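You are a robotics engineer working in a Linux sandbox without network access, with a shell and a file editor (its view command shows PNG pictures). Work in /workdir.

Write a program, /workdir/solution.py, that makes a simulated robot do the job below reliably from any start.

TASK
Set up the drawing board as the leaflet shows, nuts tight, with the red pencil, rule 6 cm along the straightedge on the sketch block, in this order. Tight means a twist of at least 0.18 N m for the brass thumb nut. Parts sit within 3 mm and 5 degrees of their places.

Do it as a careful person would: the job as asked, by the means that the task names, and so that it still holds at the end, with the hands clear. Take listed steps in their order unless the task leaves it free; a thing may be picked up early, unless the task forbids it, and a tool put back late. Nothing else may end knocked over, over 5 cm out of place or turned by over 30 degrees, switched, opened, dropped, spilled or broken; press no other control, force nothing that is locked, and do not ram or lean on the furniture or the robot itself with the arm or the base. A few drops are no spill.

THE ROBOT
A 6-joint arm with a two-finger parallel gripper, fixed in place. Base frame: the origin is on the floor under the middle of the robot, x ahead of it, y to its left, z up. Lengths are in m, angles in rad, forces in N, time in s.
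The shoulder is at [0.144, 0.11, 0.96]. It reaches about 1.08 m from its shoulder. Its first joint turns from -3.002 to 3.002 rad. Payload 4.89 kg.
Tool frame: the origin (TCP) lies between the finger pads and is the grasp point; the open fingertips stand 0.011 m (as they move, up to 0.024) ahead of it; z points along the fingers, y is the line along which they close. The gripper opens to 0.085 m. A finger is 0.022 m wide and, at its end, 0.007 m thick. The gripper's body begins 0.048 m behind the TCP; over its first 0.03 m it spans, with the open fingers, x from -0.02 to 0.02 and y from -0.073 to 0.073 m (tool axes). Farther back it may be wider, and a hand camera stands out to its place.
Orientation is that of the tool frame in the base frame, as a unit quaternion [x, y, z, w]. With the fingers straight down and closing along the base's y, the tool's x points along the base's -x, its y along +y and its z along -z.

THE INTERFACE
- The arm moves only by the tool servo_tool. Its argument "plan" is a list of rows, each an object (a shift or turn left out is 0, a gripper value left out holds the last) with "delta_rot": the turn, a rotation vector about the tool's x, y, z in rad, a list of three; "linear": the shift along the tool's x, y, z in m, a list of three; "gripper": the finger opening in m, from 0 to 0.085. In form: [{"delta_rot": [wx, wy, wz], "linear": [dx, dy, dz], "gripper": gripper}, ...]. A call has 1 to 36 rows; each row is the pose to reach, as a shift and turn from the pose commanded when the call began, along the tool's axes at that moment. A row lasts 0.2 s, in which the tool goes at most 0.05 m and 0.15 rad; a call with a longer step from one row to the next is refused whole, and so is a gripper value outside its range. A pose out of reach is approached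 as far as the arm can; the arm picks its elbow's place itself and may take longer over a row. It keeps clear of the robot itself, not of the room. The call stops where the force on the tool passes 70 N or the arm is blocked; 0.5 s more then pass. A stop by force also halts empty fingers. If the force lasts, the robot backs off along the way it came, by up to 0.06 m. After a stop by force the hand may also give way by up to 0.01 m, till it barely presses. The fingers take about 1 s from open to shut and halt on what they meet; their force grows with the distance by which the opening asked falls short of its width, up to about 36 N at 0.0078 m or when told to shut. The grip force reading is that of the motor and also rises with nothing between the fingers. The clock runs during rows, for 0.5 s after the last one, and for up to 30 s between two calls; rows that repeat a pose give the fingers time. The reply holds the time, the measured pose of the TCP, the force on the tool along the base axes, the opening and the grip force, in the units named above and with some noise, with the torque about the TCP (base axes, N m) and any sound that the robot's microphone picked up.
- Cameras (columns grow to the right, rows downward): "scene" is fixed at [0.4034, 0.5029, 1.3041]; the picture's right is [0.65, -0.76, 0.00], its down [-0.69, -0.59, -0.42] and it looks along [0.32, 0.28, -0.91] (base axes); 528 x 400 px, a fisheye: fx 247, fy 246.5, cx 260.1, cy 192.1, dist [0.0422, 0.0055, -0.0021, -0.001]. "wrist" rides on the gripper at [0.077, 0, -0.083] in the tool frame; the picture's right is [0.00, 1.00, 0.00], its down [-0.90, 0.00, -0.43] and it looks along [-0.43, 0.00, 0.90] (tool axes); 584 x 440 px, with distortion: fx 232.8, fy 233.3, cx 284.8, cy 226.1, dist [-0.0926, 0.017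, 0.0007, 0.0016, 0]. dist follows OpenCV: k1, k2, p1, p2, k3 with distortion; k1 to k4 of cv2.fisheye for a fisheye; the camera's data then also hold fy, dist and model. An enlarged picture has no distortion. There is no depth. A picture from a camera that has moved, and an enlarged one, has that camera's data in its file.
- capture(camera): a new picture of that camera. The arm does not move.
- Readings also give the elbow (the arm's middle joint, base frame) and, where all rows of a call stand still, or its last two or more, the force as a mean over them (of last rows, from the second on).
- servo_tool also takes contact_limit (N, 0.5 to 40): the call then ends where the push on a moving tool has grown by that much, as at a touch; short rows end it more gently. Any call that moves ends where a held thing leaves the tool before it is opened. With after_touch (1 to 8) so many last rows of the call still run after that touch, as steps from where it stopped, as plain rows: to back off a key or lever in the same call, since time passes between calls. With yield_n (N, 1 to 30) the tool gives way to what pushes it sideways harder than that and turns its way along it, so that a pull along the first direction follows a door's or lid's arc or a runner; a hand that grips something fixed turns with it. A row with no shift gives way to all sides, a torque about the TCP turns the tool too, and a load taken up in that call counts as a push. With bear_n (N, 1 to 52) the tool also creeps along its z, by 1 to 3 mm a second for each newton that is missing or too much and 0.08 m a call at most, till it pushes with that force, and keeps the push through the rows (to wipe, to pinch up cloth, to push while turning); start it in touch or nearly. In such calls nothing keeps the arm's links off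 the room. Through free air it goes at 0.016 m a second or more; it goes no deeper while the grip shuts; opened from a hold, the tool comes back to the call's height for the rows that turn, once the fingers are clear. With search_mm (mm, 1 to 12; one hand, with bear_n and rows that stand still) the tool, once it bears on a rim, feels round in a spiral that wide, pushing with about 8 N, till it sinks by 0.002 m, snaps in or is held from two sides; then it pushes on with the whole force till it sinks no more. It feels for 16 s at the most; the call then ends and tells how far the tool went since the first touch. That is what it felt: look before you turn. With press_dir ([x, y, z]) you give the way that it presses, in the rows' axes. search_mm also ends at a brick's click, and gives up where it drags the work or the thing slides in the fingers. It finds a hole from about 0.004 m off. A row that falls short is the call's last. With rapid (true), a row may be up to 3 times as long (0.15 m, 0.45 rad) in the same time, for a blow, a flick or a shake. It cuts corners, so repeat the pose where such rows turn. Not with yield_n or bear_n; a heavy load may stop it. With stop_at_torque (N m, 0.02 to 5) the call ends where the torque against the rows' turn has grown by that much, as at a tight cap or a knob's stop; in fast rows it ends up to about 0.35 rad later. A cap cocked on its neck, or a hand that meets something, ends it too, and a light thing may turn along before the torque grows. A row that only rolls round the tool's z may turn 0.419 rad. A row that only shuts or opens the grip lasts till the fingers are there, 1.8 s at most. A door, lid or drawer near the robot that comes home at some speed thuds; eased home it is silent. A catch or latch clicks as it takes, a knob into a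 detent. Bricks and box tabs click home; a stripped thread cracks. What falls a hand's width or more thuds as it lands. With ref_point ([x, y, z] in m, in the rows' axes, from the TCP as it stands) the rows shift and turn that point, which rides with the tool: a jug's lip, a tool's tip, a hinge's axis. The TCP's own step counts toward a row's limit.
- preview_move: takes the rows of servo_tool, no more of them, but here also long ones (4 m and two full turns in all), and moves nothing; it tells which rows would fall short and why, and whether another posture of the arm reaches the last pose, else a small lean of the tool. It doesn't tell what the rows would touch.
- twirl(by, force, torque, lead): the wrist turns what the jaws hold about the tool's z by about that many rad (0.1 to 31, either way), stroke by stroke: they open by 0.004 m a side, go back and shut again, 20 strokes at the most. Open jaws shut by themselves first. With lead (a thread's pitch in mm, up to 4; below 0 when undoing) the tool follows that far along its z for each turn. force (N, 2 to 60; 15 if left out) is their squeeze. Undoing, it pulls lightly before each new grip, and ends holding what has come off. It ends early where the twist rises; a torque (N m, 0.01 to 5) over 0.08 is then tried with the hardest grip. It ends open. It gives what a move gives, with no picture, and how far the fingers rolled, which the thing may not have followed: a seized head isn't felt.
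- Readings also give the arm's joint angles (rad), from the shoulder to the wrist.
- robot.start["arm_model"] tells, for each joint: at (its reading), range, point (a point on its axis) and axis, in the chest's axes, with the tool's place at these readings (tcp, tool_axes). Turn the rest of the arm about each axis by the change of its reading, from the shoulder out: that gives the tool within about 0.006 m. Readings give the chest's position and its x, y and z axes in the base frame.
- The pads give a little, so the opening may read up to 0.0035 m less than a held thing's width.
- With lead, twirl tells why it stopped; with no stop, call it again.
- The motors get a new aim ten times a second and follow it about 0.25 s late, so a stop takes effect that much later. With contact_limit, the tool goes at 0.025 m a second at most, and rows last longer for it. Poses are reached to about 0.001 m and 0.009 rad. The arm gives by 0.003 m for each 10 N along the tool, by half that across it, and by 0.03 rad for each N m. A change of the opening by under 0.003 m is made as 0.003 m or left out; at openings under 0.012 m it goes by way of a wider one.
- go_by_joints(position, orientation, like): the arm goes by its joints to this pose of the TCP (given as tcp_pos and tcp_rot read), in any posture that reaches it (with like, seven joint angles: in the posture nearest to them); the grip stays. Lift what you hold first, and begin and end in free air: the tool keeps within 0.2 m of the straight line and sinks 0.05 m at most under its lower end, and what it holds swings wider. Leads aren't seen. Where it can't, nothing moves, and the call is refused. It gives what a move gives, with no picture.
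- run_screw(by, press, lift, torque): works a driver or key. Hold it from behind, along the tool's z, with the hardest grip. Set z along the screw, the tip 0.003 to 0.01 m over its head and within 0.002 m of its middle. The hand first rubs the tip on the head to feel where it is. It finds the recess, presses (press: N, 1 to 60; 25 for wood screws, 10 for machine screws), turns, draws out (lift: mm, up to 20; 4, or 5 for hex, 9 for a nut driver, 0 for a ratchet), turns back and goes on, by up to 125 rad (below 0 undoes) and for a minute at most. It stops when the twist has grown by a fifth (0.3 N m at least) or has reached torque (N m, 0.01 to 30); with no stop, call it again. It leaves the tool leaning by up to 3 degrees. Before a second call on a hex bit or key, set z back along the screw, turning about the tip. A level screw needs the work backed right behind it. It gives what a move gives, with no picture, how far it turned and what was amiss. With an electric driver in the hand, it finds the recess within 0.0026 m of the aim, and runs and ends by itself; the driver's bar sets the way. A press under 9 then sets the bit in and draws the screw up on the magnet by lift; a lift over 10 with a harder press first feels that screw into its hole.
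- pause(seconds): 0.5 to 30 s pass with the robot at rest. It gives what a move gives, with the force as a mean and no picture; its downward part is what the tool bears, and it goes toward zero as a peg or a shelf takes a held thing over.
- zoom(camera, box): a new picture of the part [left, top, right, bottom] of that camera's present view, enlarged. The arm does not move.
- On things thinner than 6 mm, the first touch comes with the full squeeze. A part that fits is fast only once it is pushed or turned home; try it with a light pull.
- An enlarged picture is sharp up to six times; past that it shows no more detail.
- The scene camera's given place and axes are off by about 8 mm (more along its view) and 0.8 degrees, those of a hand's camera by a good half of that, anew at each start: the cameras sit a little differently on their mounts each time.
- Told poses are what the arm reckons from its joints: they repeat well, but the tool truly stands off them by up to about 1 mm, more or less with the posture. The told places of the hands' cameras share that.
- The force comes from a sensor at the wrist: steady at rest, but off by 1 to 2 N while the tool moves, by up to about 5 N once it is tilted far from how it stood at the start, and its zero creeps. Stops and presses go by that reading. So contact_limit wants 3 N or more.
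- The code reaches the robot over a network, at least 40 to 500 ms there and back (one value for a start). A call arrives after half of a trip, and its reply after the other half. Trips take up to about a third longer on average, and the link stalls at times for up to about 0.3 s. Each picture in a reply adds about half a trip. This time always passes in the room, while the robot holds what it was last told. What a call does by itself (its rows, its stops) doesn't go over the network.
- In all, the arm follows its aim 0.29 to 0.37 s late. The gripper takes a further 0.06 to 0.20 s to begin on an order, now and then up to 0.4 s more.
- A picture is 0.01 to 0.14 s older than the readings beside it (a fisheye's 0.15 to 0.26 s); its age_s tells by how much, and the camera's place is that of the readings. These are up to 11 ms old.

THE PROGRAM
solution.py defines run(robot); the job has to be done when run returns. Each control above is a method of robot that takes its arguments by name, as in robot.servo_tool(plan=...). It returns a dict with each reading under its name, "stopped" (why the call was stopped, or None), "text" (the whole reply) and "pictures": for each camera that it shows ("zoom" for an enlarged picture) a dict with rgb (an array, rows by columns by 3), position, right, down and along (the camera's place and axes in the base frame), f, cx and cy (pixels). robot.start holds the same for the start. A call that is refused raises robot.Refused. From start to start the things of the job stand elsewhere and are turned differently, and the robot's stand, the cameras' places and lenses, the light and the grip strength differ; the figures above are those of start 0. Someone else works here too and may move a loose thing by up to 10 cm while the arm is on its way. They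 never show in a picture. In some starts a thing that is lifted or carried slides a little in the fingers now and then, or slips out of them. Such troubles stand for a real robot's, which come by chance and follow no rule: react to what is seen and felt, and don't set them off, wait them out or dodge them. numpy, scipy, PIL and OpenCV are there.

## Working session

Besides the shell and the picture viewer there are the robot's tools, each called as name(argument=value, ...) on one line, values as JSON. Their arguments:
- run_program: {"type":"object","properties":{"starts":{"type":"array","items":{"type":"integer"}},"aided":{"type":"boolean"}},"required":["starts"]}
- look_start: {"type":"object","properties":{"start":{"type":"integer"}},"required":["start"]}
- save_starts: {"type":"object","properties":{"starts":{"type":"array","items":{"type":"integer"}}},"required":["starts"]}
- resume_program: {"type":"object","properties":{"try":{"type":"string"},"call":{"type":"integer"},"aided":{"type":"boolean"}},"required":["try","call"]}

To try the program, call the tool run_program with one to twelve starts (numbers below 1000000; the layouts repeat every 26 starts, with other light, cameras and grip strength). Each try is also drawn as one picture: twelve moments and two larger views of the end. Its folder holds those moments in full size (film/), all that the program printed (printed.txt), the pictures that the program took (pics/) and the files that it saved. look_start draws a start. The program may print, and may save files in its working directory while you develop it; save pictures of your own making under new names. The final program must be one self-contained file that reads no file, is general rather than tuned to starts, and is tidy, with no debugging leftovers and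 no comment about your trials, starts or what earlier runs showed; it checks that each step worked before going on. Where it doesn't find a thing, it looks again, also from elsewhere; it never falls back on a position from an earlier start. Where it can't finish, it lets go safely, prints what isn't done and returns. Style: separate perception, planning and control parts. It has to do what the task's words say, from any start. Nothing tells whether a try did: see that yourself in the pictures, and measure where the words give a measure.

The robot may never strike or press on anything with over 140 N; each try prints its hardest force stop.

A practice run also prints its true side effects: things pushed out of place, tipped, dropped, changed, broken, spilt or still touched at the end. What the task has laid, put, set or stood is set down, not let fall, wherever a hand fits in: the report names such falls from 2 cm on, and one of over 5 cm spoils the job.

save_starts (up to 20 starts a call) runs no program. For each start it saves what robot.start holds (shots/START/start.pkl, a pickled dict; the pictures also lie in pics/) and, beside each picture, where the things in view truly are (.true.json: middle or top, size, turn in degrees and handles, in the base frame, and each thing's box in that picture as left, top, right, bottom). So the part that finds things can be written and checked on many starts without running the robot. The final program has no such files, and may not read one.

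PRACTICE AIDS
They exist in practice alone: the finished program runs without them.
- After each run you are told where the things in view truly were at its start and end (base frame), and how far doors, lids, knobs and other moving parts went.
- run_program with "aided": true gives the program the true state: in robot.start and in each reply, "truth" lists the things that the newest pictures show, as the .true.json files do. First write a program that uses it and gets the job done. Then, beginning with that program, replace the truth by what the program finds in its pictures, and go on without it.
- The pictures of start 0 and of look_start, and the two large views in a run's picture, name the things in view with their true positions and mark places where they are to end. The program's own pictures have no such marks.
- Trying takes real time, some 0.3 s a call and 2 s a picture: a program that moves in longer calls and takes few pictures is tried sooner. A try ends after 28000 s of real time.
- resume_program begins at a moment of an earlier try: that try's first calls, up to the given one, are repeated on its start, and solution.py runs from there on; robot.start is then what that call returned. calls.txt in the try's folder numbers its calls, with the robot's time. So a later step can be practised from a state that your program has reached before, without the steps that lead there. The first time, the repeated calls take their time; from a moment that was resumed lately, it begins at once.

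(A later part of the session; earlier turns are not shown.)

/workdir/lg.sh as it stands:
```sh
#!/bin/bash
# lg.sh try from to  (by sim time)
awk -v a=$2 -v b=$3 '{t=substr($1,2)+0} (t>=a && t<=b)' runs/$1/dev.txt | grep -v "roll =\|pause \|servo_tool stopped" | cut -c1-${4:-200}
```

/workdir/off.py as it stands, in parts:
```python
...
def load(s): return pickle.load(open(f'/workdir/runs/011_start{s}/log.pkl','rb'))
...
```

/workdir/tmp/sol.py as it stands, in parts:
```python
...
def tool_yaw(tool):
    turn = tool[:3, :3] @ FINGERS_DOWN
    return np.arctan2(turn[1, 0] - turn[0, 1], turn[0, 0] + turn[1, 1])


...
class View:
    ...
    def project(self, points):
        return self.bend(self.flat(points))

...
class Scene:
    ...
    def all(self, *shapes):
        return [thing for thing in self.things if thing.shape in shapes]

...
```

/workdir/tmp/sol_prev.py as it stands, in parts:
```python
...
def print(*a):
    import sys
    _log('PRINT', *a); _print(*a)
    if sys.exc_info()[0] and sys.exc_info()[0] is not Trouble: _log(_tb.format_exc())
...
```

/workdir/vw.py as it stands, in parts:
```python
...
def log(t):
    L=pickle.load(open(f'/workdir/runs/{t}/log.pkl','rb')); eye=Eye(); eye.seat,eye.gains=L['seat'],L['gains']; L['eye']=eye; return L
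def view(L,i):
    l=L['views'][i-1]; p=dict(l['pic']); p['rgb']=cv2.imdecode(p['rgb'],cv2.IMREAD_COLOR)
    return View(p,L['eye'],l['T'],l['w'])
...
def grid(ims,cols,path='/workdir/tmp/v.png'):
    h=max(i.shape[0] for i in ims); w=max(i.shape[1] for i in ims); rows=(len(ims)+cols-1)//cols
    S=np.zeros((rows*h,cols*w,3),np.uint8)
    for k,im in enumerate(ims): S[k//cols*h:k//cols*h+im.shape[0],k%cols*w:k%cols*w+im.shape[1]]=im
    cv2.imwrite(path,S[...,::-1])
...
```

View /workdir/tmp/v.png

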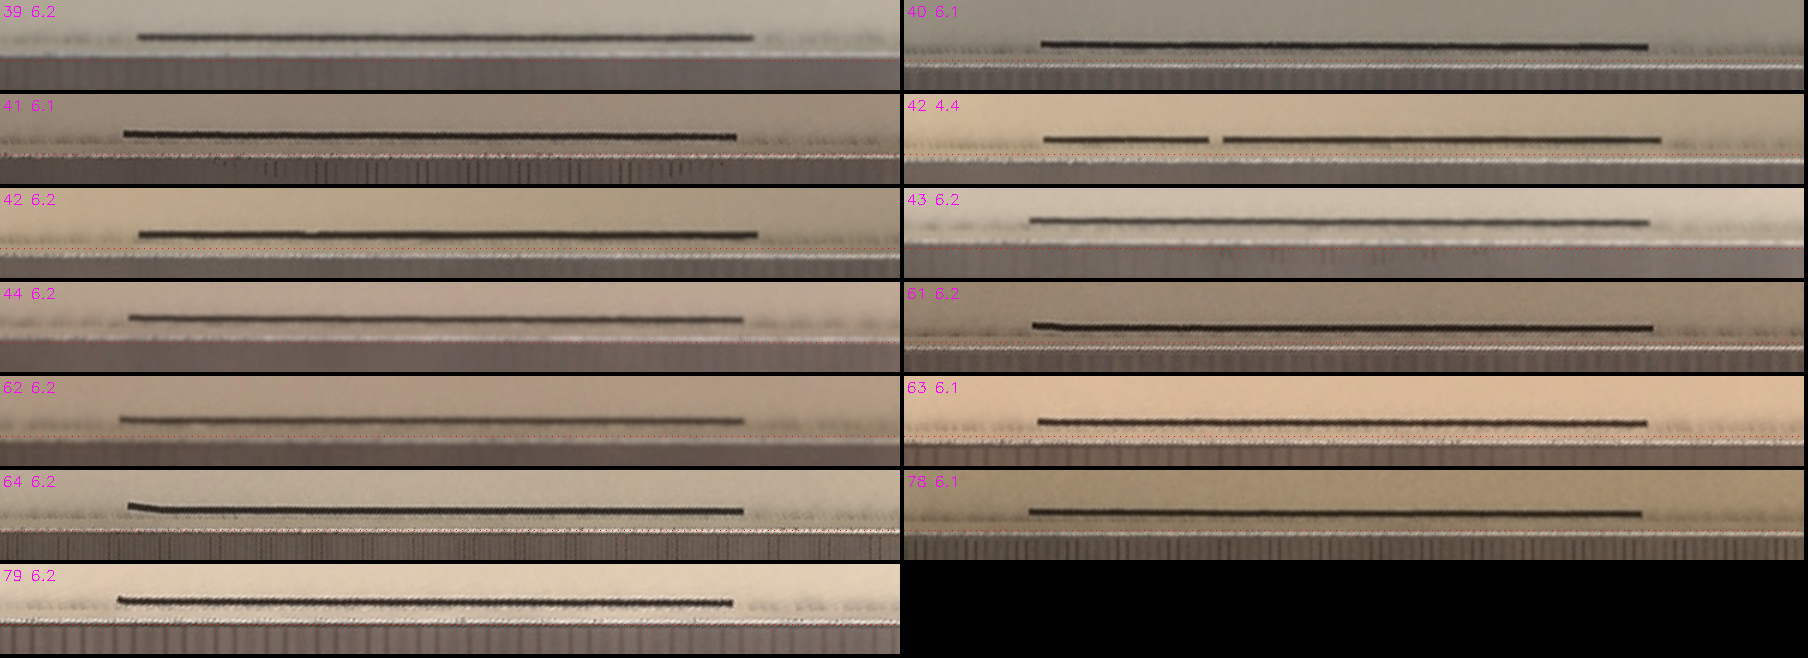

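View /workdir/runs/028_start63/film.png

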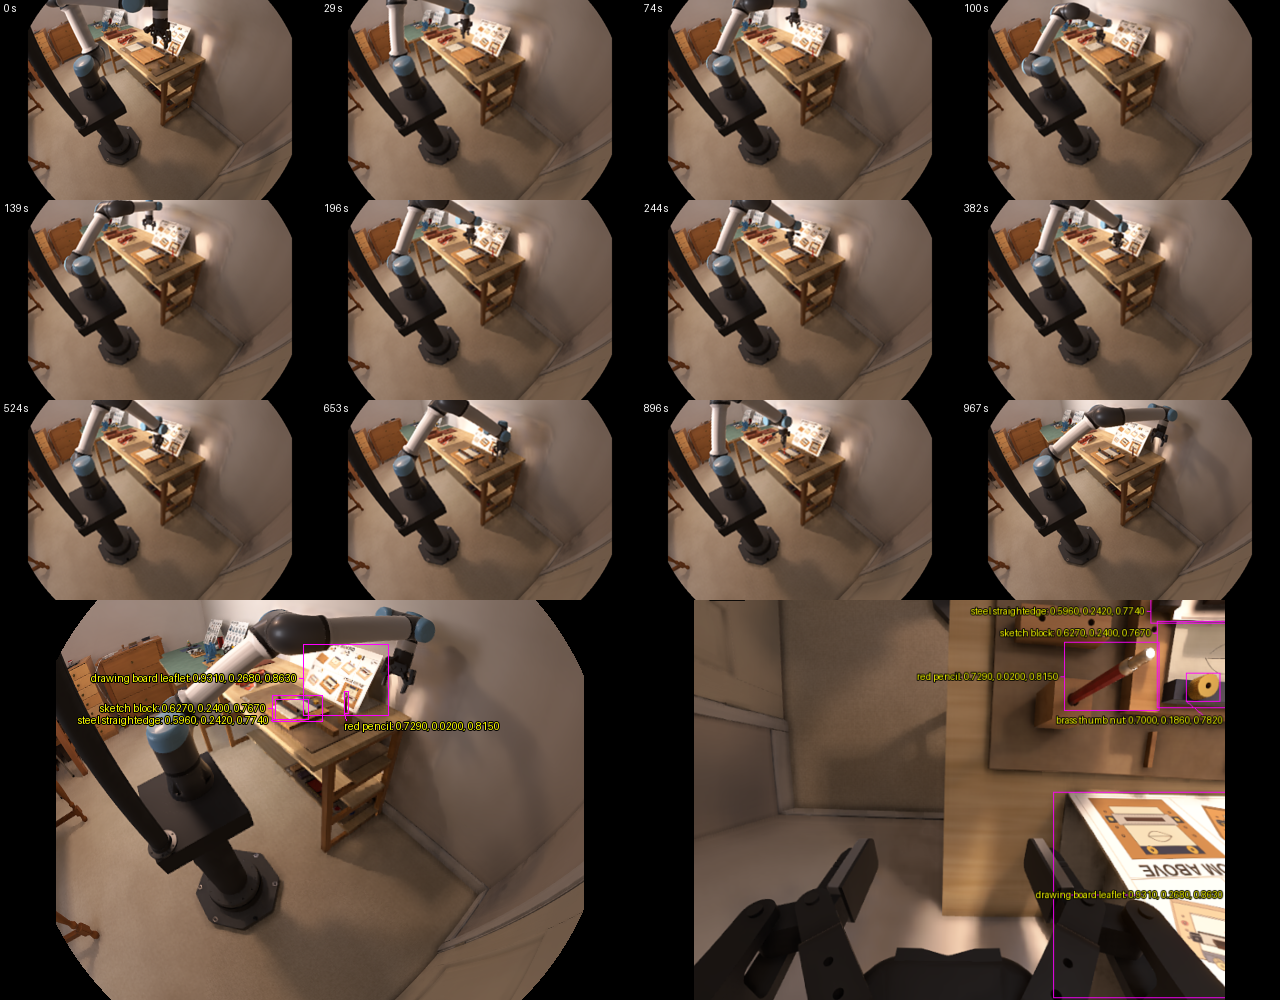

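```bash
cd /workdir && python3 - <<'E'
import json,glob
for d in sorted(glob.glob('shots/*'),key=lambda d:int(d.split('/')[1])):
    T={}
    for f in glob.glob(d+'/pics/*.true.json'):
        for t in json.load(open(f))['things']: T[t['name']]=t
    l=[t for n,t in T.items() if 'leaflet' in n]; p=T.get('red pencil')
    if l and p: print(d, int(d.split('/')[1])%26, [round(a-b,3) for a,b in zip(l[0]['centre'],p['centre'])], l[0]['size'], l[0]['yaw'], l[0]['tilt'], l[0]['foot_top_z'])
E
grep -n "force\|stopped" runs/028_start{42,44,63,79}/dev.txt | grep -v "contact\|touch\|torque" | cut -c1-200 | head -20
```

```text
shots/141 11 [0.2, 0.25, 0.048] [0.42, 0.193, 0.265] -90.0 0 [0.73, 0.995]
shots/158 2 [0.2, 0.235, 0.048] [0.42, 0.193, 0.265] -91.0 0 [0.73, 0.995]
runs/028_start42/dev.txt:11:[124 c66 p29]    servo_tool stopped in row 36: the force on the tool changed by as much  [0.7, 0.2906, 0.7904] F [0.4, 0.1, -0.5] M [-0.02, -0.03, 0.01] w 0.0239 {}
runs/028_start42/dev.txt:28:[203 c110 p48]    servo_tool stopped in row 13: the force on the tool changed by as much  [0.7012, 0.3452, 0.8094] F [0.5, 0.1, -0.1] M [-0.02, 0.01, -0.02] w 0.0253 {}
runs/028_start42/dev.txt:65:[435 c197 p73]    servo_tool stopped in row 14: the force on the tool changed by as much  [0.7004, 0.2348, 0.809] F [0.0, -0.5, 0.3] M [0.03, -0.01, 0.0] w 0.0253 {}
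runs/028_start42/dev.txt:101:[634 c286 p101]    servo_tool stopped in row 9: the force on the tool changed by as much a [0.5952, 0.2896, 0.7947] F [0.1, -0.8, -2.0] M [0.11, 0.04, 0.0] w 0.014 {}
runs/028_start42/dev.txt:124:[723 c348 p133]    servo_tool stopped in row 13: the force on the tool changed by as much  [0.5956, 0.3935, 0.811] F [0.0, -1.0, 0.1] M [0.05, 0.02, -0.01] w 0.0147 {}
runs/028_start42/dev.txt:126:[733 c349 p133]    servo_tool stopped in row 10: it sank and bears again, or is held from  [0.5974, 0.3914, 0.8016] F [-0.08, -1.28, 5.46] M [0.01, 0.0, -0.02] w 0.0147 {}
runs/028_start42/dev.txt:151:[833 c419 p171]    servo_tool stopped in row 21: the force on the tool changed by as much  [0.5939, 0.1868, 0.8032] F [0.1, -0.5, 1.1] M [0.04, 0.01, 0.0] w 0.0147 {}
runs/028_start42/dev.txt:176:[938 c494 p213]    servo_tool stopped in row 8: the force on the tool changed by as much a [0.5708, 0.2578, 0.8724] F [0.1, -0.7, 1.1] M [0.09, 0.01, -0.02] w 0.0108 {}
runs/028_start42/dev.txt:191:[997 c522 p214]    servo_tool stopped in row 21: the force on the tool changed by as much  [0.7324, 0.0701, 0.8512] F [0.2, -0.4, 1.1] M [0.04, 0.06, -0.01] w 0.0108 {}
runs/028_start42/dev.txt:208:[1086 c581 p243]    servo_tool stopped in row 12: the force on the tool changed by as much  [0.5711, 0.2595, 0.8725] F [0.4, -0.5, 0.9] M [0.05, 0.07, -0.01] w 0.0115 {}
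runs/028_start42/dev.txt:221:[1140 c605 p244]    servo_tool stopped in row 24: the force on the tool changed by as much  [0.7303, 0.0705, 0.8518] F [0.1, -0.2, 1.7] M [0.0, 0.03, 0.0] w 0.0113 {}
runs/028_start44/dev.txt:9:[99 c61 p27]    servo_tool stopped in row 14: the held thing left the tool [0.5741, 0.5598, 0.7891] F [0.0, 0.7, -0.1] M [-0.1, 0.0, 0.0] w 0.0 {}
runs/028_start44/dev.txt:21:[188 c105 p44]    servo_tool stopped in row 36: the force on the tool changed by as much  [0.7003, 0.2885, 0.7917] F [0.0, 0.6, 0.8] M [-0.21, 0.15, -0.01] w 0.024 {}
runs/028_start44/dev.txt:38:[265 c150 p63]    servo_tool stopped in row 13: the force on the tool changed by as much  [0.7006, 0.3448, 0.8101] F [-0.5, 0.1, 0.2] M [-0.04, -0.05, 0.02] w 0.0259 {}
runs/028_start44/dev.txt:75:[463 c236 p88]    servo_tool stopped in row 12: the force on the tool changed by as much  [0.7008, 0.2348, 0.8093] F [-0.1, 0.0, -0.1] M [-0.12, -0.06, 0.01] w 0.0253 {}
runs/028_start44/dev.txt:109:[663 c322 p116]    servo_tool stopped in row 6: the force on the tool changed by as much a [0.5955, 0.2903, 0.7972] F [-0.6, 0.3, -2.7] M [-0.06, -0.08, 0.01] w 0.0141 {}
runs/028_start44/dev.txt:134:[748 c386 p149]    servo_tool stopped in row 14: the force on the tool changed by as much  [0.5956, 0.3937, 0.8122] F [0.3, 0.4, 0.0] M [-0.13, 0.01, 0.01] w 0.0147 {}
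runs/028_start44/dev.txt:136:[750 c387 p149]    servo_tool stopped in row 10: it sank and bears again, or is held from  [0.5954, 0.3935, 0.8035] F [0.36, -0.86, 2.87] M [-0.01, 0.05, 0.01] w 0.0147 {}
runs/028_start44/dev.txt:161:[838 c457 p187]    servo_tool stopped in row 13: the force on the tool changed by as much  [0.5959, 0.1868, 0.8123] F [-0.5, 0.5, 0.3] M [-0.13, -0.1, 0.02] w 0.0147 {}
runs/028_start44/dev.txt:163:[845 c458 p187]    servo_tool stopped in row 10: it sank and bears again, or is held from  [0.5954, 0.1848, 0.8031] F [-0.87, -0.55, 4.23] M [-0.03, -0.01, 0.01] w 0.0147 
```

```bash
cd /workdir && cat vw.py; cat t20.py | head -40; ls runs/028_start44 runs/028_start44/film
```

```text
"""vw.py TRY idx... : overlays of logged views (idx = picture number as in dev.txt pN, 1-based)"""
from off import *
SH={s.name:s for s in (BOARD, KIT, BLOCK, STRAIGHTEDGE, PENCIL, NUT, PEG)}
def log(t):
    L=pickle.load(open(f'/workdir/runs/{t}/log.pkl','rb')); eye=Eye(); eye.seat,eye.gains=L['seat'],L['gains']; L['eye']=eye; return L
def view(L,i):
    l=L['views'][i-1]; p=dict(l['pic']); p['rgb']=cv2.imdecode(p['rgb'],cv2.IMREAD_COLOR)
    return View(p,L['eye'],l['T'],l['w'])
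def things(L,i): return [Thing(SH[n],a) for n,a in L['views'][i-1]['things']]
def grid(ims,cols,path='/workdir/tmp/v.png'):
    h=max(i.shape[0] for i in ims); w=max(i.shape[1] for i in ims); rows=(len(ims)+cols-1)//cols
    S=np.zeros((rows*h,cols*w,3),np.uint8)
    for k,im in enumerate(ims): S[k//cols*h:k//cols*h+im.shape[0],k%cols*w:k%cols*w+im.shape[1]]=im
    cv2.imwrite(path,S[...,::-1])
if __name__=='__main__':
    a=sys.argv[1:]; raw='raw' in a; a=[x for x in a if x!='raw']; L=log(a[0]); ims=[]
    for i in map(int,a[1:]):
        v=view(L,i); im=draw(v,[] if raw else things(L,min(i+1,len(L['views']))) ); im=cv2.resize(im,(584,440),interpolation=cv2.INTER_AREA); cv2.putText(im,str(i),(5,20),0,0.7,(255,0,255),2); ims.append(im)
    grid(ims,min(len(ims),3 if len(ims)!=4 else 2))
from vw import *
def setup(tr,call):
    L=log(tr); d=[d for c,n,d in L['states'] if c==call][-1]
    reach=Reach({'arm_model':L['arm_model'],'chest position':L['chest']}); sc=Scene(d['things'][0][1]); sc.things=[Thing(SH[n],a) for n,a,_ in d['things']]
    for t,(_,_,f) in zip(sc.things,d['things']): t.fitted=f
    return sc,Planner(reach,sc)
def solve(sc,pl,th,goals,n=6):
    out=[]
    for _ in range(n):
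        t0=time.time(); p=pl.transfer(th,pl.stages(th,goals))
        if not p:
            r=pl.raking(th); out.append(f'NONE {time.time()-t0:.0f}s' if not r else f'rake {(r[1][:2]*1000).round()} {time.time()-t0:.0f}s')
            if not r: break
            th.at=shifted(th.at,r[1]/2); continue
        fin=any(p.goal is g for g in goals); tip=fingertip(th.shape.width)
        x,_,z=apply(inverse(p.grasp),th.shape.face).T; under=np.sum((np.abs(x)<0.0105)&(z>-0.013)&(z<tip-0.0005))
        out.append(f"{np.degrees(slope(squared_up(th)@p.grasp)):.0f}>{np.degrees(slope(p.goal@p.grasp)):.0f} u{under} {'GOAL' if fin else 'rest l%.0f'%np.degrees(lean(p.goal))} {time.time()-t0:.0f}s")
        if fin: break
        th.at=p.goal
    return ' | '.join(out)
if __name__=='__main__':
    sc,pl=setup('015_start1',695)
    for t in sc.things: print(t.shape.name,t.fitted,(inverse(sc.board)@t.at)[:3,3],np.degrees(lean(t.at)))
    peg=sc.loose(PEG)[0]
    print(solve(sc,pl,peg,spun(sc.board@PEG_PLACES[1].at)))
runs/028_start44:
calls.txt
dev.txt
film
film.png
log.pkl
pics
printed.txt
solution.py

runs/028_start44/film:
00_0s.png
01_42s.png
02_68s.png
03_104s.png
04_155s.png
05_226s.png
06_291s.png
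07_423s.png
08_629s.png
09_819s.png
10_909s.png
11_1022s.png
```

run_program(starts=[44,63,42], aided=true)

```text
start 44: the program ran to its end; ended at 1054 s after 623 calls; force stops 0; side effects: none; picture: runs/029_start44/film.png
truly, at the start (base frame, m): sketch block middle [0.64, 0.58, 0.747], turned 97.0 degrees; steel straightedge middle [0.772, 0.29, 0.757], turned -90.0 degrees; brass peg middle [0.484, 0.031, 0.752], turned 177.0 degrees; brass peg middle [0.482, 0.256, 0.752], turned 108.0 degrees; brass thumb nut middle [0.611, -0.006, 0.746], turned -78.0 degrees; brass thumb nut middle [0.773, -0.005, 0.746], turned 120.0 degrees; red pencil middle [0.728, 0.07, 0.815], turned -90.0 degrees; beech drawing board middle [0.615, 0.29, 0.762], turned -90.0 degrees; ruling kit board middle [0.65, 0.32, 0.762], turned -90.0 degrees; drawing board leaflet middle [0.928, 0.295, 0.863], turned -90.0 degrees
truly, at the end (base frame, m): sketch block middle [0.627, 0.287, 0.767], turned -89.0 degrees; steel straightedge middle [0.596, 0.287, 0.774], turned -89.0 degrees; brass peg middle [0.597, 0.184, 0.772], turned -137.0 degrees; brass thumb nut middle [0.7, 0.233, 0.782], turned -118.0 degrees; brass thumb nut middle [0.699, 0.343, 0.782], turned 139.0 degrees; red pencil middle [0.732, 0.069, 0.815], turned -90.0 degrees; beech drawing board middle [0.615, 0.287, 0.762], turned -89.0 degrees; ruling kit board middle [0.65, 0.32, 0.762], turned -90.0 degrees; drawing board leaflet middle [0.933, 0.292, 0.863], turned -89.0 degrees
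The line measures 6.1 cm.
The board is set up and the line is ruled.

start 63: the program ran to its end; ended at 954 s after 545 calls; force stops 0; side effects: none; picture: runs/029_start63/film.png
truly, at the start (base frame, m): sketch block middle [0.63, 0.495, 0.747], turned -90.0 degrees; steel straightedge middle [0.772, 0.24, 0.757], turned -90.0 degrees; brass peg middle [0.8, -0.044, 0.761], turned -61.0 degrees; brass peg middle [0.79, -0.004, 0.761], turned -69.0 degrees; brass thumb nut middle [0.583, -0.009, 0.746], turned 13.0 degrees; brass thumb nut middle [0.496, 0.025, 0.746], turned 171.0 degrees; red pencil middle [0.728, 0.02, 0.815], turned -90.0 degrees
truly, at the end (base frame, m): sketch block middle [0.628, 0.241, 0.767], turned -90.0 degrees; steel straightedge middle [0.596, 0.241, 0.774], turned -90.0 degrees; brass thumb nut middle [0.7, 0.185, 0.782], turned 158.0 degrees; red pencil middle [0.729, 0.022, 0.815], turned -104.0 degrees; drawing board leaflet middle [0.931, 0.269, 0.863], turned -89.0 degrees
The line measures 6.2 cm.
The board is set up and the line is ruled.

start 42: the program ran to its end; ended at 1123 s after 545 calls; force stops 0; side effects: none; picture: runs/029_start42/film.png
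truly, at the start (base frame, m): sketch block middle [0.539, 0.533, 0.747], turned 178.0 degrees; steel straightedge middle [0.772, 0.29, 0.757], turned -90.0 degrees; brass peg middle [0.48, -0.017, 0.752], turned 113.0 degrees; brass peg middle [0.512, 0.134, 0.761], turned 32.0 degrees; brass thumb nut middle [0.692, 0.121, 0.746], turned 132.0 degrees; brass thumb nut middle [0.492, 0.037, 0.746], turned 104.0 degrees; red pencil middle [0.728, 0.07, 0.815], turned -90.0 degrees
truly, at the end (base frame, m): sketch block middle [0.627, 0.29, 0.767], turned -90.0 degrees; steel straightedge middle [0.596, 0.291, 0.774], turned -90.0 degrees; brass peg middle [0.595, 0.188, 0.772], turned 113.0 degrees; brass peg middle [0.596, 0.394, 0.772], turned 63.0 degrees; brass thumb nut middle [0.7, 0.345, 0.782], turned -148.0 degrees; brass thumb nut middle [0.7, 0.235, 0.782], turned 101.0 degrees; red pencil middle [0.732, 0.068, 0.815], turned -90.0 degrees; beech drawing board middle [0.615, 0.29, 0.762], turned -90.0 degrees; ruling kit board middle [0.65, 0.32, 0.762], turned -90.0 degrees; drawing board leaflet middle [0.935, 0.324, 0.863], turned -90.0 degrees
The line measures 6.2 cm.
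The board is set up and the line is ruled.
```

```bash
cd /workdir && ./lg.sh 028_start39 960 1130 170; echo; ./lg.sh 028_start40 90 260 170
```

```text
[968 c522 p214] regard s0.92 shift [0.2915 0.0932 0.1209] turn [-0.   0.1 -0. ]
[978 c525 p214] touch = True red pencil [ 137.6 -218.5    9.1] lean 0.2 yaw -14.3
[978 c526 p215] regard s0.71 shift [-0.0403 -0.1217 -0.2739] turn [ 0. -0.  0.]
[986 c531 p215] touch = True red pencil [ 137.4 -218.7    9.8] lean 0.2 yaw -14.3
[986 c532 p216] regard s0.71 shift [0.1126 0.1173 0.2467] turn [-0.  0. -0.]
[991 c535 p216] touch = True red pencil [ 136.9 -217.3    9.4] lean 0.2 yaw -14.3
[991 c536 p217] regard s0.7 shift [ 0.0628  0.0502 -0.1469] turn [-0.  0. -0.]
[999 c541 p217] touch = True red pencil [ 137.4 -218.     9.5] lean 0.5 yaw -14.3
[999 c542 p218] regard s0.7 shift [-0.0761 -0.1471 -0.0663] turn [ 0. -0.  0.]
[1007 c547 p218] touch = True red pencil [ 137.2 -219.6    9.5] lean 0.3 yaw -14.3
[1007 c548 p219] regard s0.74 shift [-0.0488 -0.1425  0.0314] turn [ 0. -0.  0.]
[1013 c551 p219] touch = True red pencil [ 138.9 -219.9    9.3] lean 0.1 yaw -14.3
[1013 c552 p220] regard s0.7 shift [0.2684 0.3216 0.1357] turn [-0.   0.1 -0. ]
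[1018 c555 p220] touch = True red pencil [ 138.2 -216.9    9.3] lean 0.1 yaw -14.3
[1018 c556 p221] regard s0.62 shift [-0.0856 -0.0975 -0.3638] turn [ 0. -0.  0.]
[1024 c559 p221] touch = True red pencil [ 137.8 -217.1    9.6] lean 0.3 yaw -14.3
[1024 c560 p222] regard s0.68 shift [-0.0584 -0.1049  0.1494] turn [ 0. -0.  0.]
[1031 c565 p222] touch = True red pencil [ 136.7 -216.8    9.6] lean 0.7 yaw -14.3
[1031 c566 p223] regard s0.65 shift [0.0119 0.0041 0.6554] turn [ 0. -0. -0.]
[1039 c571 p223] touch = True red pencil [ 135.6 -219.8    8.9] lean 0.2 yaw -14.3
[1039 c572 p224] regard s0.66 shift [0.0774 0.1624 0.2015] turn [-0.  0. -0.]
[1046 c576 p224] touch = True red pencil [ 137.  -219.3    8.8] lean 0.4 yaw -14.3
[1046 c577 p225] regard s0.72 shift [-0.0164  0.0227 -0.0089] turn [-0. -0. -0.]
[1051 c580 p225] touch = True red pencil [ 138.4 -219.5    8.8] lean 0.1 yaw -14.2
[1051 c581 p226] regard s0.8 shift [0.0146 0.0837 0.3363] turn [-0. -0. -0.]
[1058 c586 p226] touch = True red pencil [ 140.2 -220.2    8.4] lean 0.3 yaw -14.7
[1058 c587 p227] regard s0.74 shift [ 0.0708 -0.0591 -1.3473] turn [ 0.   0.1 -0. ]
[1065 c591 p227] touch = True red pencil [ 140.4 -218.     9.9] lean 0.4 yaw -14.2
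[1065 c592 p228] regard s0.66 shift [-0.0715 -0.107   0.1497] turn [ 0. -0.  0.]
[1067 c593 p228] PRINT Mishap: the red pencil does not go home.
[1067 c593 p228] recover > 
[1069 c594 p228] touch = False red pencil [ 140.4 -218.    42.9] lean 0.4 yaw -14.2
[1069 c594 p228] park > red pencil [ 137.8 -218.5  -15.4] lean 0.0 yaw -14.3
[1071 c596 p229] regard s0.94 shift [ 0.6599  0.0704 -0.3508] turn [-0.   0.3 -0. ]
[1087 c600 p229] touch = True red pencil [ 138.  -218.9  -15.1] lean 0.1 yaw -14.2
[1091 c602 p229] touch = False [0.8299 0.02   0.8815]
[1096 c605 p229] touch = False [0.83  0.02  0.951]
[1098 c606 p229] rule_line > 
[1111 c619 p238] track_board = True [0.6937 0.2396 0.7596] yaw -0.50 s0.65
[1111 c619 p238] examine = straightedge [1.2 0.9 5. ] lean 0.0 yaw -180.0 s0.72
[1114 c622 p240] PRINT The line measures 6.2 cm.
[1114 c622 p240] rule_line = True
[1114 c622 p240] return_pencil > 
[1126 c631 p246] examine = red pencil [ 136.5 -218.1  -15.4] lean 2.6 yaw -3.1 s0.84
[1126 c631 p246] return_pencil = True
[1126 c631 p246] PRINT The board is set up and the line is ruled.
[1126 c631 p246] END real 1581

[92 c51 p26] examine = sketch block [ 32.3 373.2 -20.4] lean 0.0 yaw 83.4 s0.85
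[92 c51 p26] take > slope 30>30 open 0.038 yaw -7>-90 grasp [ 0.     11.9131 32.6341]
[106 c56 p27] touch = False [0.7164 0.7138 0.7712]
[109 c58 p27] take = sketch block [ 32.7 372.7 -20.4] lean 0.0 yaw 83.5 s0.79 w 0.0241 load [ 6.2379  0.     34.2751]
[122 c61 p28] regard s0.18 shift [ 0.308  -0.1675  0.3262] turn [-0.  -0.3  0. ]
[122 c62 p29] track_board = False [0.6953 0.3396 0.759 ] yaw -0.02 s0.0
[138 c65 p30] track_board = True [0.6955 0.3397 0.759 ] yaw -0.02 s0.56
[154 c68 p31] regard s0.26 shift [0.3191 0.01   0.6583] turn [-0.   0.1  0. ]
[160 c71 p31] touch = True sketch block [105.1   0.1  25.2] lean 0.3 yaw 0.1
[160 c72 p32] regard s0.37 shift [-0.1083 -0.0424 -0.2121] turn [-0.   0.2  0. ]
[167 c76 p32] touch = True sketch block [106.6   0.2  26. ] lean 0.2 yaw 0.0
[167 c77 p33] regard s0.37 shift [ 0.1585 -0.3003  0.2724] turn [-0.  -0.1 -0. ]
[174 c81 p33] touch = True sketch block [104.7   1.5  25.9] lean 0.2 yaw -0.2
[174 c82 p34] regard s0.38 shift [-0.0048 -0.0743 -0.2219] turn [-0.   0.1 -0. ]
[185 c86 p34] touch = True sketch block [103.2  -0.2  -1.2] lean 0.1 yaw -0.3
[189 c88 p34] touch = False [0.7995 0.3657 0.8175]
[191 c89 p34] fit_part = False
[191 c89 p34] fit_part > 
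[210 c100 p40] track_board = True [0.6952 0.3398 0.759 ] yaw -0.03 s0.73
[210 c100 p40] examine = sketch block [104.5   0.2  -0. ] lean 0.0 yaw -0.3 s0.86
[210 c100 p40] fit_part = True
[210 c100 p40] screw_on > 
[210 c100 p40] fit_part > 
[224 c108 p44] survey = red pencil [ 135.2 -220.3  -15.8] lean 1.5 yaw 1.9; thumb nut [ 190.5 -225.5  -15.3] lean 37.9 yaw 11.2; peg [  86.2 -250.7  -19.8] lean 1.4 yaw -
[235 c117 p50] examine = thumb nut [ 195.1 -227.9  -20.3] lean 0.0 yaw 2.3 s0.94
[235 c117 p50] take > slope 7>8 open 0.034 yaw -0>15 grasp [ 2.4411  0.     27.5418]
[248 c122 p51] touch = True [0.8962 0.1114 0.793 ]
[248 c122 p51] PRINT Mishap: the fingers met something on the way to the thumb nut.
[248 c122 p51] recover > 
[252 c124 p51] touch = False [0.9017 0.1119 0.8327]
[254 c125 p51] screw_on > 
[254 c125 p51] fit_part > 
```

```bash
cd /workdir && ./lg.sh 028_start64 720 1380 150 | grep -v "> $\|= False$\|track_board\|fit_part = \|straightedge \["
```

```text
[736 c368 p148] examine = peg [ -2.4 102.  -10. ] lean 4.5 yaw 29.4 s0.74
[750 c376 p152] survey = red pencil [ 135.5 -223.5  -15.4] lean 1.5 yaw -3.2; peg [ -54.8 -300.9  -21.8] lean 2.3 yaw 2.1; peg [ -2.4 102.  -10. ] lea
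[762 c385 p158] examine = peg [ -3.5 103.1  -9.7] lean 6.6 yaw 30.7 s0.69
[773 c394 p164] examine = peg [ -3.7 103.2  -9.4] lean 6.8 yaw 30.3 s0.70
[773 c394 p164] take > slope 7>0 open 0.029 yaw 24>30 grasp [ 0.      0.     53.1647]
[782 c399 p165] touch = False [0.5957 0.4936 0.8026]
[786 c401 p165] take = peg [ -4.3 103.1  -9.4] lean 6.8 yaw -5.9 s0.73 w 0.0149 load [-0.3057  0.     52.88  ]
[788 c403 p166] regard s0.62 shift [-0.4081  0.2223  0.0782] turn [ 0.  -0.2  0. ]
[788 c405 p168] sight_lug = off [-1.0711  1.162  -0.    ] s0.9
[794 c408 p168] touch = True peg [ -0.  103.6  14.8] lean 0.3 yaw 0.2
[794 c409 p169] regard s0.7 shift [-0.0041  0.0805 -0.0108] turn [0.  0.2 0. ]
[799 c412 p169] touch = True peg [  0.8 104.   14.6] lean 0.4 yaw -0.3
[799 c413 p170] regard s0.77 shift [0.0066 0.06   0.0771] turn [0.  0.3 0. ]
[804 c416 p170] touch = True peg [ -1.1 104.9  14.6] lean 0.1 yaw 0.0
[804 c417 p171] regard s0.77 shift [-0.1778  0.1196  0.4854] turn [ 0.  0. -0.]
[809 c420 p171] touch = True peg [ -1.5 103.9  14.1] lean 0.1 yaw 0.0
[809 c421 p172] regard s0.82 shift [-0.1052 -0.1521  0.1229] turn [ 0.   0.1 -0. ]
[814 c424 p172] touch = True peg [ -0.6 102.4  13.9] lean 0.0 yaw 0.0
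[814 c425 p173] regard s0.8 shift [-0.3907  0.0868 -0.1086] turn [ 0.  -0.2 -0. ]
[818 c428 p173] touch = True peg [  0.6 103.1  14.2] lean 0.2 yaw 0.0
[818 c429 p174] regard s0.82 shift [-0.0389  0.0227  0.4855] turn [ 0.   0.2 -0. ]
[823 c432 p174] touch = True peg [  0.6 105.5  13.7] lean 0.1 yaw 0.0
[823 c433 p175] regard s0.79 shift [ 0.0401 -0.2234  0.1929] turn [ 0.   0.2 -0. ]
[828 c436 p175] touch = True peg [ -1.2 105.3  13.6] lean 0.2 yaw 0.0
[828 c437 p176] regard s0.79 shift [-0.3123  0.1565  0.3439] turn [ 0.  -0.2 -0. ]
[832 c440 p176] touch = True peg [ -2.7 104.9  13. ] lean 0.1 yaw 0.0
[832 c441 p177] regard s0.79 shift [-0.3491 -0.0955  0.1181] turn [ 0.  -0.3 -0. ]
[837 c444 p177] touch = False peg [ -2.5 102.9   8.2] lean 0.4 yaw 0.0
[844 c448 p177] touch = True peg [ -0.3 103.4  -1.9] lean 0.2 yaw 0.0
[853 c451 p177] touch = False [0.5915 0.4934 0.8319]
[877 c474 p192] examine = peg [ -3.5 102.8  -9.5] lean 4.8 yaw 2.5 s0.71
[892 c482 p196] survey = red pencil [ 135.5 -223.5  -15.4] lean 1.5 yaw -3.2; peg [ -54.6 -301.   -21.8] lean 2.3 yaw 2.1; peg [ -3.5 102.8  -9.5] lea
[904 c491 p202] examine = peg [ -4.2 103.1  -9.3] lean 6.8 yaw 2.8 s0.68
[914 c500 p208] examine = peg [ -2.4 103.   -9.8] lean 3.6 yaw 4.4 s0.73
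[914 c500 p208] take > slope 4>0 open 0.029 yaw 51>30 grasp [ 0.      0.     53.1647]
[924 c505 p209] touch = False [0.5942 0.494  0.8024]
[927 c507 p209] take = peg [ -2.5 102.9  -9.8] lean 3.6 yaw -9.3 s0.76 w 0.0149 load [-0.2428  0.     52.7857]
[930 c509 p210] regard s0.73 shift [-0.2852  0.1092 -0.2025] turn [ 0.  -0.2  0. ]
[930 c511 p212] sight_lug = off [-0.4197  0.5266 -0.    ] s0.89
[937 c514 p212] touch = False peg [ -1.2 103.4   8. ] lean 0.1 yaw -29.7
[941 c516 p212] touch = True peg [ -0.2 103.2  -0.7] lean 0.1 yaw -29.7
[949 c519 p212] touch = False [0.5929 0.4942 0.8322]
[974 c542 p227] examine = peg [ -2.8 103.   -9.6] lean 4.3 yaw -28.4 s0.70
[989 c550 p231] survey = red pencil [ 135.7 -223.8  -15.3] lean 1.5 yaw -3.2; peg [ -54.6 -301.2  -21.8] lean 2.3 yaw 2.1; peg [ -2.8 103.   -9.6] lea
[1001 c559 p237] examine = peg [ -4.  103.4  -9.3] lean 6.6 yaw -28.2 s0.72
[1011 c568 p243] examine = peg [ -3.5 103.3  -9.3] lean 6.0 yaw -28.8 s0.68
[1011 c568 p243] take > slope 6>0 open 0.029 yaw 74>30 grasp [ 0.      0.     53.1647]
[1021 c573 p244] touch = False [0.5954 0.4942 0.8031]
[1025 c575 p244] take = peg [ -3.8 102.7  -9.3] lean 6.0 yaw -1.6 s0.75 w 0.0149 load [-0.1707  0.     53.0828]
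[1030 c577 p245] regard s0.81 shift [-0.3279  0.2239 -0.0175] turn [ 0.  -0.3  0. ]
[1030 c579 p247] sight_lug = off [-2.2937 -0.3868 -0.    ] s0.9
[1038 c584 p247] touch = True peg [ -1.6 103.7  13.7] lean 0.3 yaw -45.3
[1038 c585 p248] regard s0.85 shift [-0.0329 -0.1065  0.8462] turn [ 0.  -0.1  0. ]
[1044 c588 p248] touch = False peg [ -0.9 103.9   8.3] lean 0.4 yaw -44.8
[1048 c590 p248] touch = True peg [ -1.  101.9  -2.5] lean 0.5 yaw -44.8
[1067 c591 p248]    servo_tool  [0.595, 0.4944, 0.8019] F [0.39, -0.13, 5.01] M [0.06, -0.01, -0.01] w 0.0149 {}
[1071 c593 p248] touch = False [0.5953 0.4947 0.829 ]
[1095 c616 p263] examine = peg [ -2.4 102.8  -9.6] lean 4.9 yaw -46.8 s0.70
[1110 c624 p267] survey = red pencil [ 135.7 -223.6  -15.3] lean 1.5 yaw -3.2; peg [ -54.5 -301.1  -21.7] lean 2.3 yaw 2.1; peg [ -2.4 102.8  -9.6] le
[1122 c633 p273] examine = peg [ -2.9 103.1  -9.4] lean 6.1 yaw -47.7 s0.71
[1132 c642 p279] examine = peg [ -2.5 103.1  -9.6] lean 5.7 yaw -46.5 s0.71
[1132 c642 p279] take > slope 6>0 open 0.029 yaw -17>30 grasp [ 0.      0.     53.1647]
[1143 c647 p280] touch = False [0.5958 0.4945 0.803 ]
[1147 c649 p280] take = peg [ -2.8 103.   -9.6] lean 5.7 yaw -2.6 s0.75 w 0.0149 load [-0.6021 -0.     53.2847]
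[1152 c651 p281] regard s0.65 shift [-0.3804  0.4626  0.2553] turn [-0.  -0.3 -0. ]
[1152 c653 p283] sight_lug = off [-0.1447 -0.5009 -0.    ] s0.9
[1160 c658 p283] touch = True peg [  0.5 102.   14.8] lean 0.1 yaw 45.0
[1160 c659 p284] regard s0.71 shift [ 0.0348  0.174  -0.271 ] turn [0.  0.2 0. ]
[1165 c662 p284] touch = True peg [  1.6 103.9  15.2] lean 0.2 yaw 45.0
[1165 c663 p285] regard s0.68 shift [ 0.0468 -0.2978  0.4073] turn [-0.   0.2  0. ]
[1170 c666 p285] touch = True peg [ -0.2 103.6  14.6] lean 0.2 yaw 45.0
[1170 c667 p286] regard s0.7 shift [-0.1538 -0.0962 -0.3708] turn [-0.  0. -0.]
[1174 c670 p286] touch = True peg [ -0.8 102.8  15.1] lean 0.1 yaw 45.0
[1174 c671 p287] regard s0.69 shift [-0.0333  0.3339  0.3819] turn [-0.   0.1  0. ]
[1179 c674 p287] touch = True peg [  0.  101.5  14.5] lean 0.1 yaw 45.0
[1179 c675 p288] regard s0.74 shift [-0.1152 -0.119   0.2552] turn [-0. -0.  0.]
[1186 c680 p288] touch = True peg [  1.8 102.6  14.5] lean 0.0 yaw 45.0
[1186 c681 p289] regard s0.73 shift [ 0.0748  0.0213 -0.0766] turn [-0.   0.2  0. ]
[1192 c685 p289] touch = True peg [  1.6 104.5  14.6] lean 0.2 yaw 45.0
[1192 c686 p290] regard s0.71 shift [-0.2519 -0.0385  0.2841] turn [-0.  -0.2  0. ]
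[1197 c689 p290] touch = True peg [ -0.6 104.5  14.2] lean 0.0 yaw 45.0
[1197 c690 p291] regard s0.72 shift [-0.2348 -0.0848  0.0539] turn [-0.  -0.1 -0. ]
[1201 c693 p291] touch = True peg [ -2.1 103.7  14. ] lean 0.1 yaw 44.6
[1201 c694 p292] regard s0.72 shift [-0.4583  0.0936 -0.0526] turn [-0.  -0.4 -0. ]
[1209 c699 p292] touch = False peg [ -1.4 101.3   8.2] lean 0.1 yaw 45.0
[1213 c701 p292] touch = True peg [  0.1 102.3  -1. ] lean 0.1 yaw 45.0
[1221 c704 p292] touch = False [0.5929 0.4929 0.8332]
[1245 c727 p307] examine = peg [ -4.  102.4  -9.5] lean 6.7 yaw 44.6 s0.69
[1260 c735 p311] survey = red pencil [ 135.6 -223.9  -15.3] lean 1.5 yaw -3.3; peg [ -54.7 -301.2  -21.7] lean 2.3 yaw 2.0; peg [ -4.  102.4  -9.5] le
[1272 c744 p317] examine = peg [ -2.2 102.4  -9.7] lean 3.5 yaw 45.3 s0.70
[1272 c744 p317] push_in_peg = True
[1297 c764 p330] survey = red pencil [ 135.4 -223.5  -15.2] lean 1.5 yaw -3.2; peg [ -54.7 -301.2  -21.7] lean 2.3 yaw 2.1
[1308 c773 p336] examine = peg [ -53.4 -299.7  -20.5] lean 0.0 yaw 3.0 s0.70
[1308 c773 p336] take > slope 0>0 open 0.029 yaw -0>15 grasp [ 0.      0.     53.1647]
[1318 c778 p337] touch = False [0.5407 0.0914 0.7921]
[1321 c780 p337] take = peg [ -53.2 -300.3  -20.5] lean 0.0 yaw 0.0 s0.89 w 0.0149 load [-0.5342 -0.     53.2041]
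[1328 c782 p338] regard s0.84 shift [ 0.182   0.2196 -0.1169] turn [0.  0.2 0. ]
[1328 c784 p340] sight_lug = off [ 0.1948  0.2304 -0.    ] s0.91
[1337 c789 p340] touch = False peg [  -2.7 -103.1    8. ] lean 0.3 yaw 14.9
[1343 c791 p340] touch = True peg [   0.6 -102.6  -10.4] lean 0.2 yaw 14.9
[1347 c793 p340] touch = False [0.5944 0.2883 0.832 ]
[1373 c816 p355] examine = peg [  -0.3 -102.9  -10.3] lean 0.0 yaw 15.2 s0.74
[1373 c816 p355] push_in_peg = True
```

```bash
cd /workdir && cat > t42.py <<'E'
from vw import *
for tr in sys.argv[1:]:
    L=log(tr); last=None
    for i,l in enumerate(L['views'],1):
        t=[x for x in (l['truth'] or []) if 'leaflet' in x['name']]
        if t:
            c=(tuple(t[0]['centre']),t[0]['yaw'])
            if last and c!=last[0]:
                print(tr,'moved between',last[1],i,last[0],c)
                for k in range(last[1],i+1):
                    T=L['views'][k-1]['T']; print('    ',k,T[:3,3].round(3),'z',T[:3,2].round(2),'yaw',round(np.degrees(tool_yaw(T))),L['views'][k-1]['w'])
            last=(c,i)
E
python3 t42.py 029_start44 029_start63 029_start42 | cut -c1-170 | head -70; python3 vw.py 028_start64 143 144 145 146 147 148
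```

```text
029_start44 moved between 95 96 ((0.928, 0.295, 0.863), -90.0) ((0.933, 0.292, 0.863), -89.0)
     95 [0.769 0.447 0.933] z [ 0. -0. -1.] yaw 22 0.0851
     96 [0.918 0.187 0.933] z [-0.01 -0.   -1.  ] yaw 22 0.0851
029_start63 moved between 95 96 ((0.928, 0.27, 0.863), -90.0) ((0.93, 0.268, 0.863), -89.0)
     95 [0.77  0.395 0.933] z [-0. -0. -1.] yaw 19 0.0848
     96 [0.918 0.135 0.932] z [-0.02 -0.01 -1.  ] yaw 19 0.0853
029_start63 moved between 98 99 ((0.93, 0.268, 0.863), -89.0) ((0.931, 0.269, 0.863), -89.0)
     98 [0.918 0.135 0.932] z [-0.02 -0.01 -1.  ] yaw 19 0.0853
     99 [0.772 0.241 0.827] z [-0. -0. -1.] yaw 90 0.0276
029_start42 moved between 95 96 ((0.928, 0.327, 0.863), -91.0) ((0.933, 0.324, 0.863), -90.0)
     95 [0.768 0.449 0.932] z [ 0.  0. -1.] yaw 22 0.0851
     96 [0.917 0.19  0.932] z [-0.01 -0.01 -1.  ] yaw 22 0.0856
029_start42 moved between 98 99 ((0.933, 0.324, 0.863), -90.0) ((0.935, 0.324, 0.863), -90.0)
     98 [0.917 0.19  0.932] z [-0.01 -0.01 -1.  ] yaw 22 0.0856
     99 [0.772 0.29  0.828] z [-0.  0. -1.] yaw 90 0.0283
```

View /workdir/tmp/v.png

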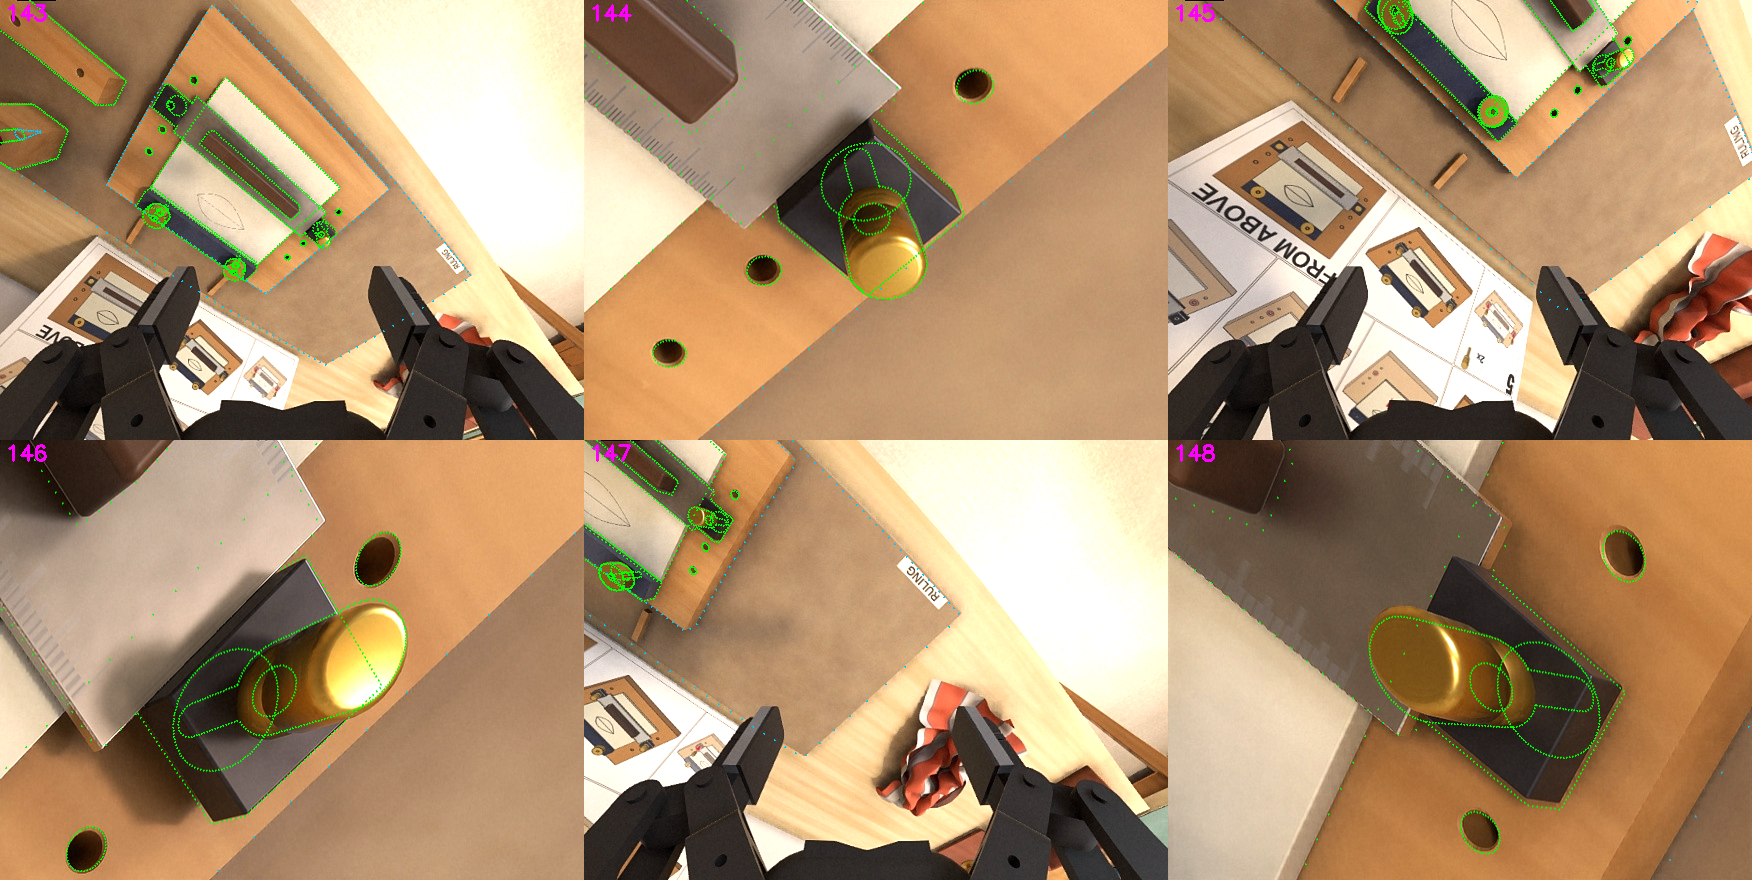

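```bash
cd /workdir && cat > t43.py <<'E'
from vw import *
L=log('029_start44'); ims=[]
cands=[i for i,l in enumerate(L['views'][:95],1) if 'dist' in l['pic'] and np.any(l['pic']['dist']) and l['T'][0,3]>0.72]
print(cands)
for i in [cands[k] for k in np.linspace(0,len(cands)-1,6).astype(int)]:
    v=view(L,i); im=v.rgb.copy()
    for y in (0.295-0.21,0.295+0.21):
        for run,c in ((0.11,(255,0,0)),(0.134,(0,255,0)),(0.16,(0,0,255)),(0.193,(255,0,255))):
            P=np.linspace((0.8315,y,0.73),(0.8315+run,y,0.995),40); 
            for u in v.project(P):
                if np.all(np.abs(u)<2000): cv2.circle(im,tuple(int(round(a)) for a in u),1,c,-1)
    ims.append(im)
grid(ims,3)
E
python3 t43.py
```

```text
[10, 11, 14, 15, 18, 19, 32, 34, 36, 37, 40, 42, 44, 51, 57, 61, 62, 65, 67, 76, 78, 82, 84, 86, 87, 90, 93]
```

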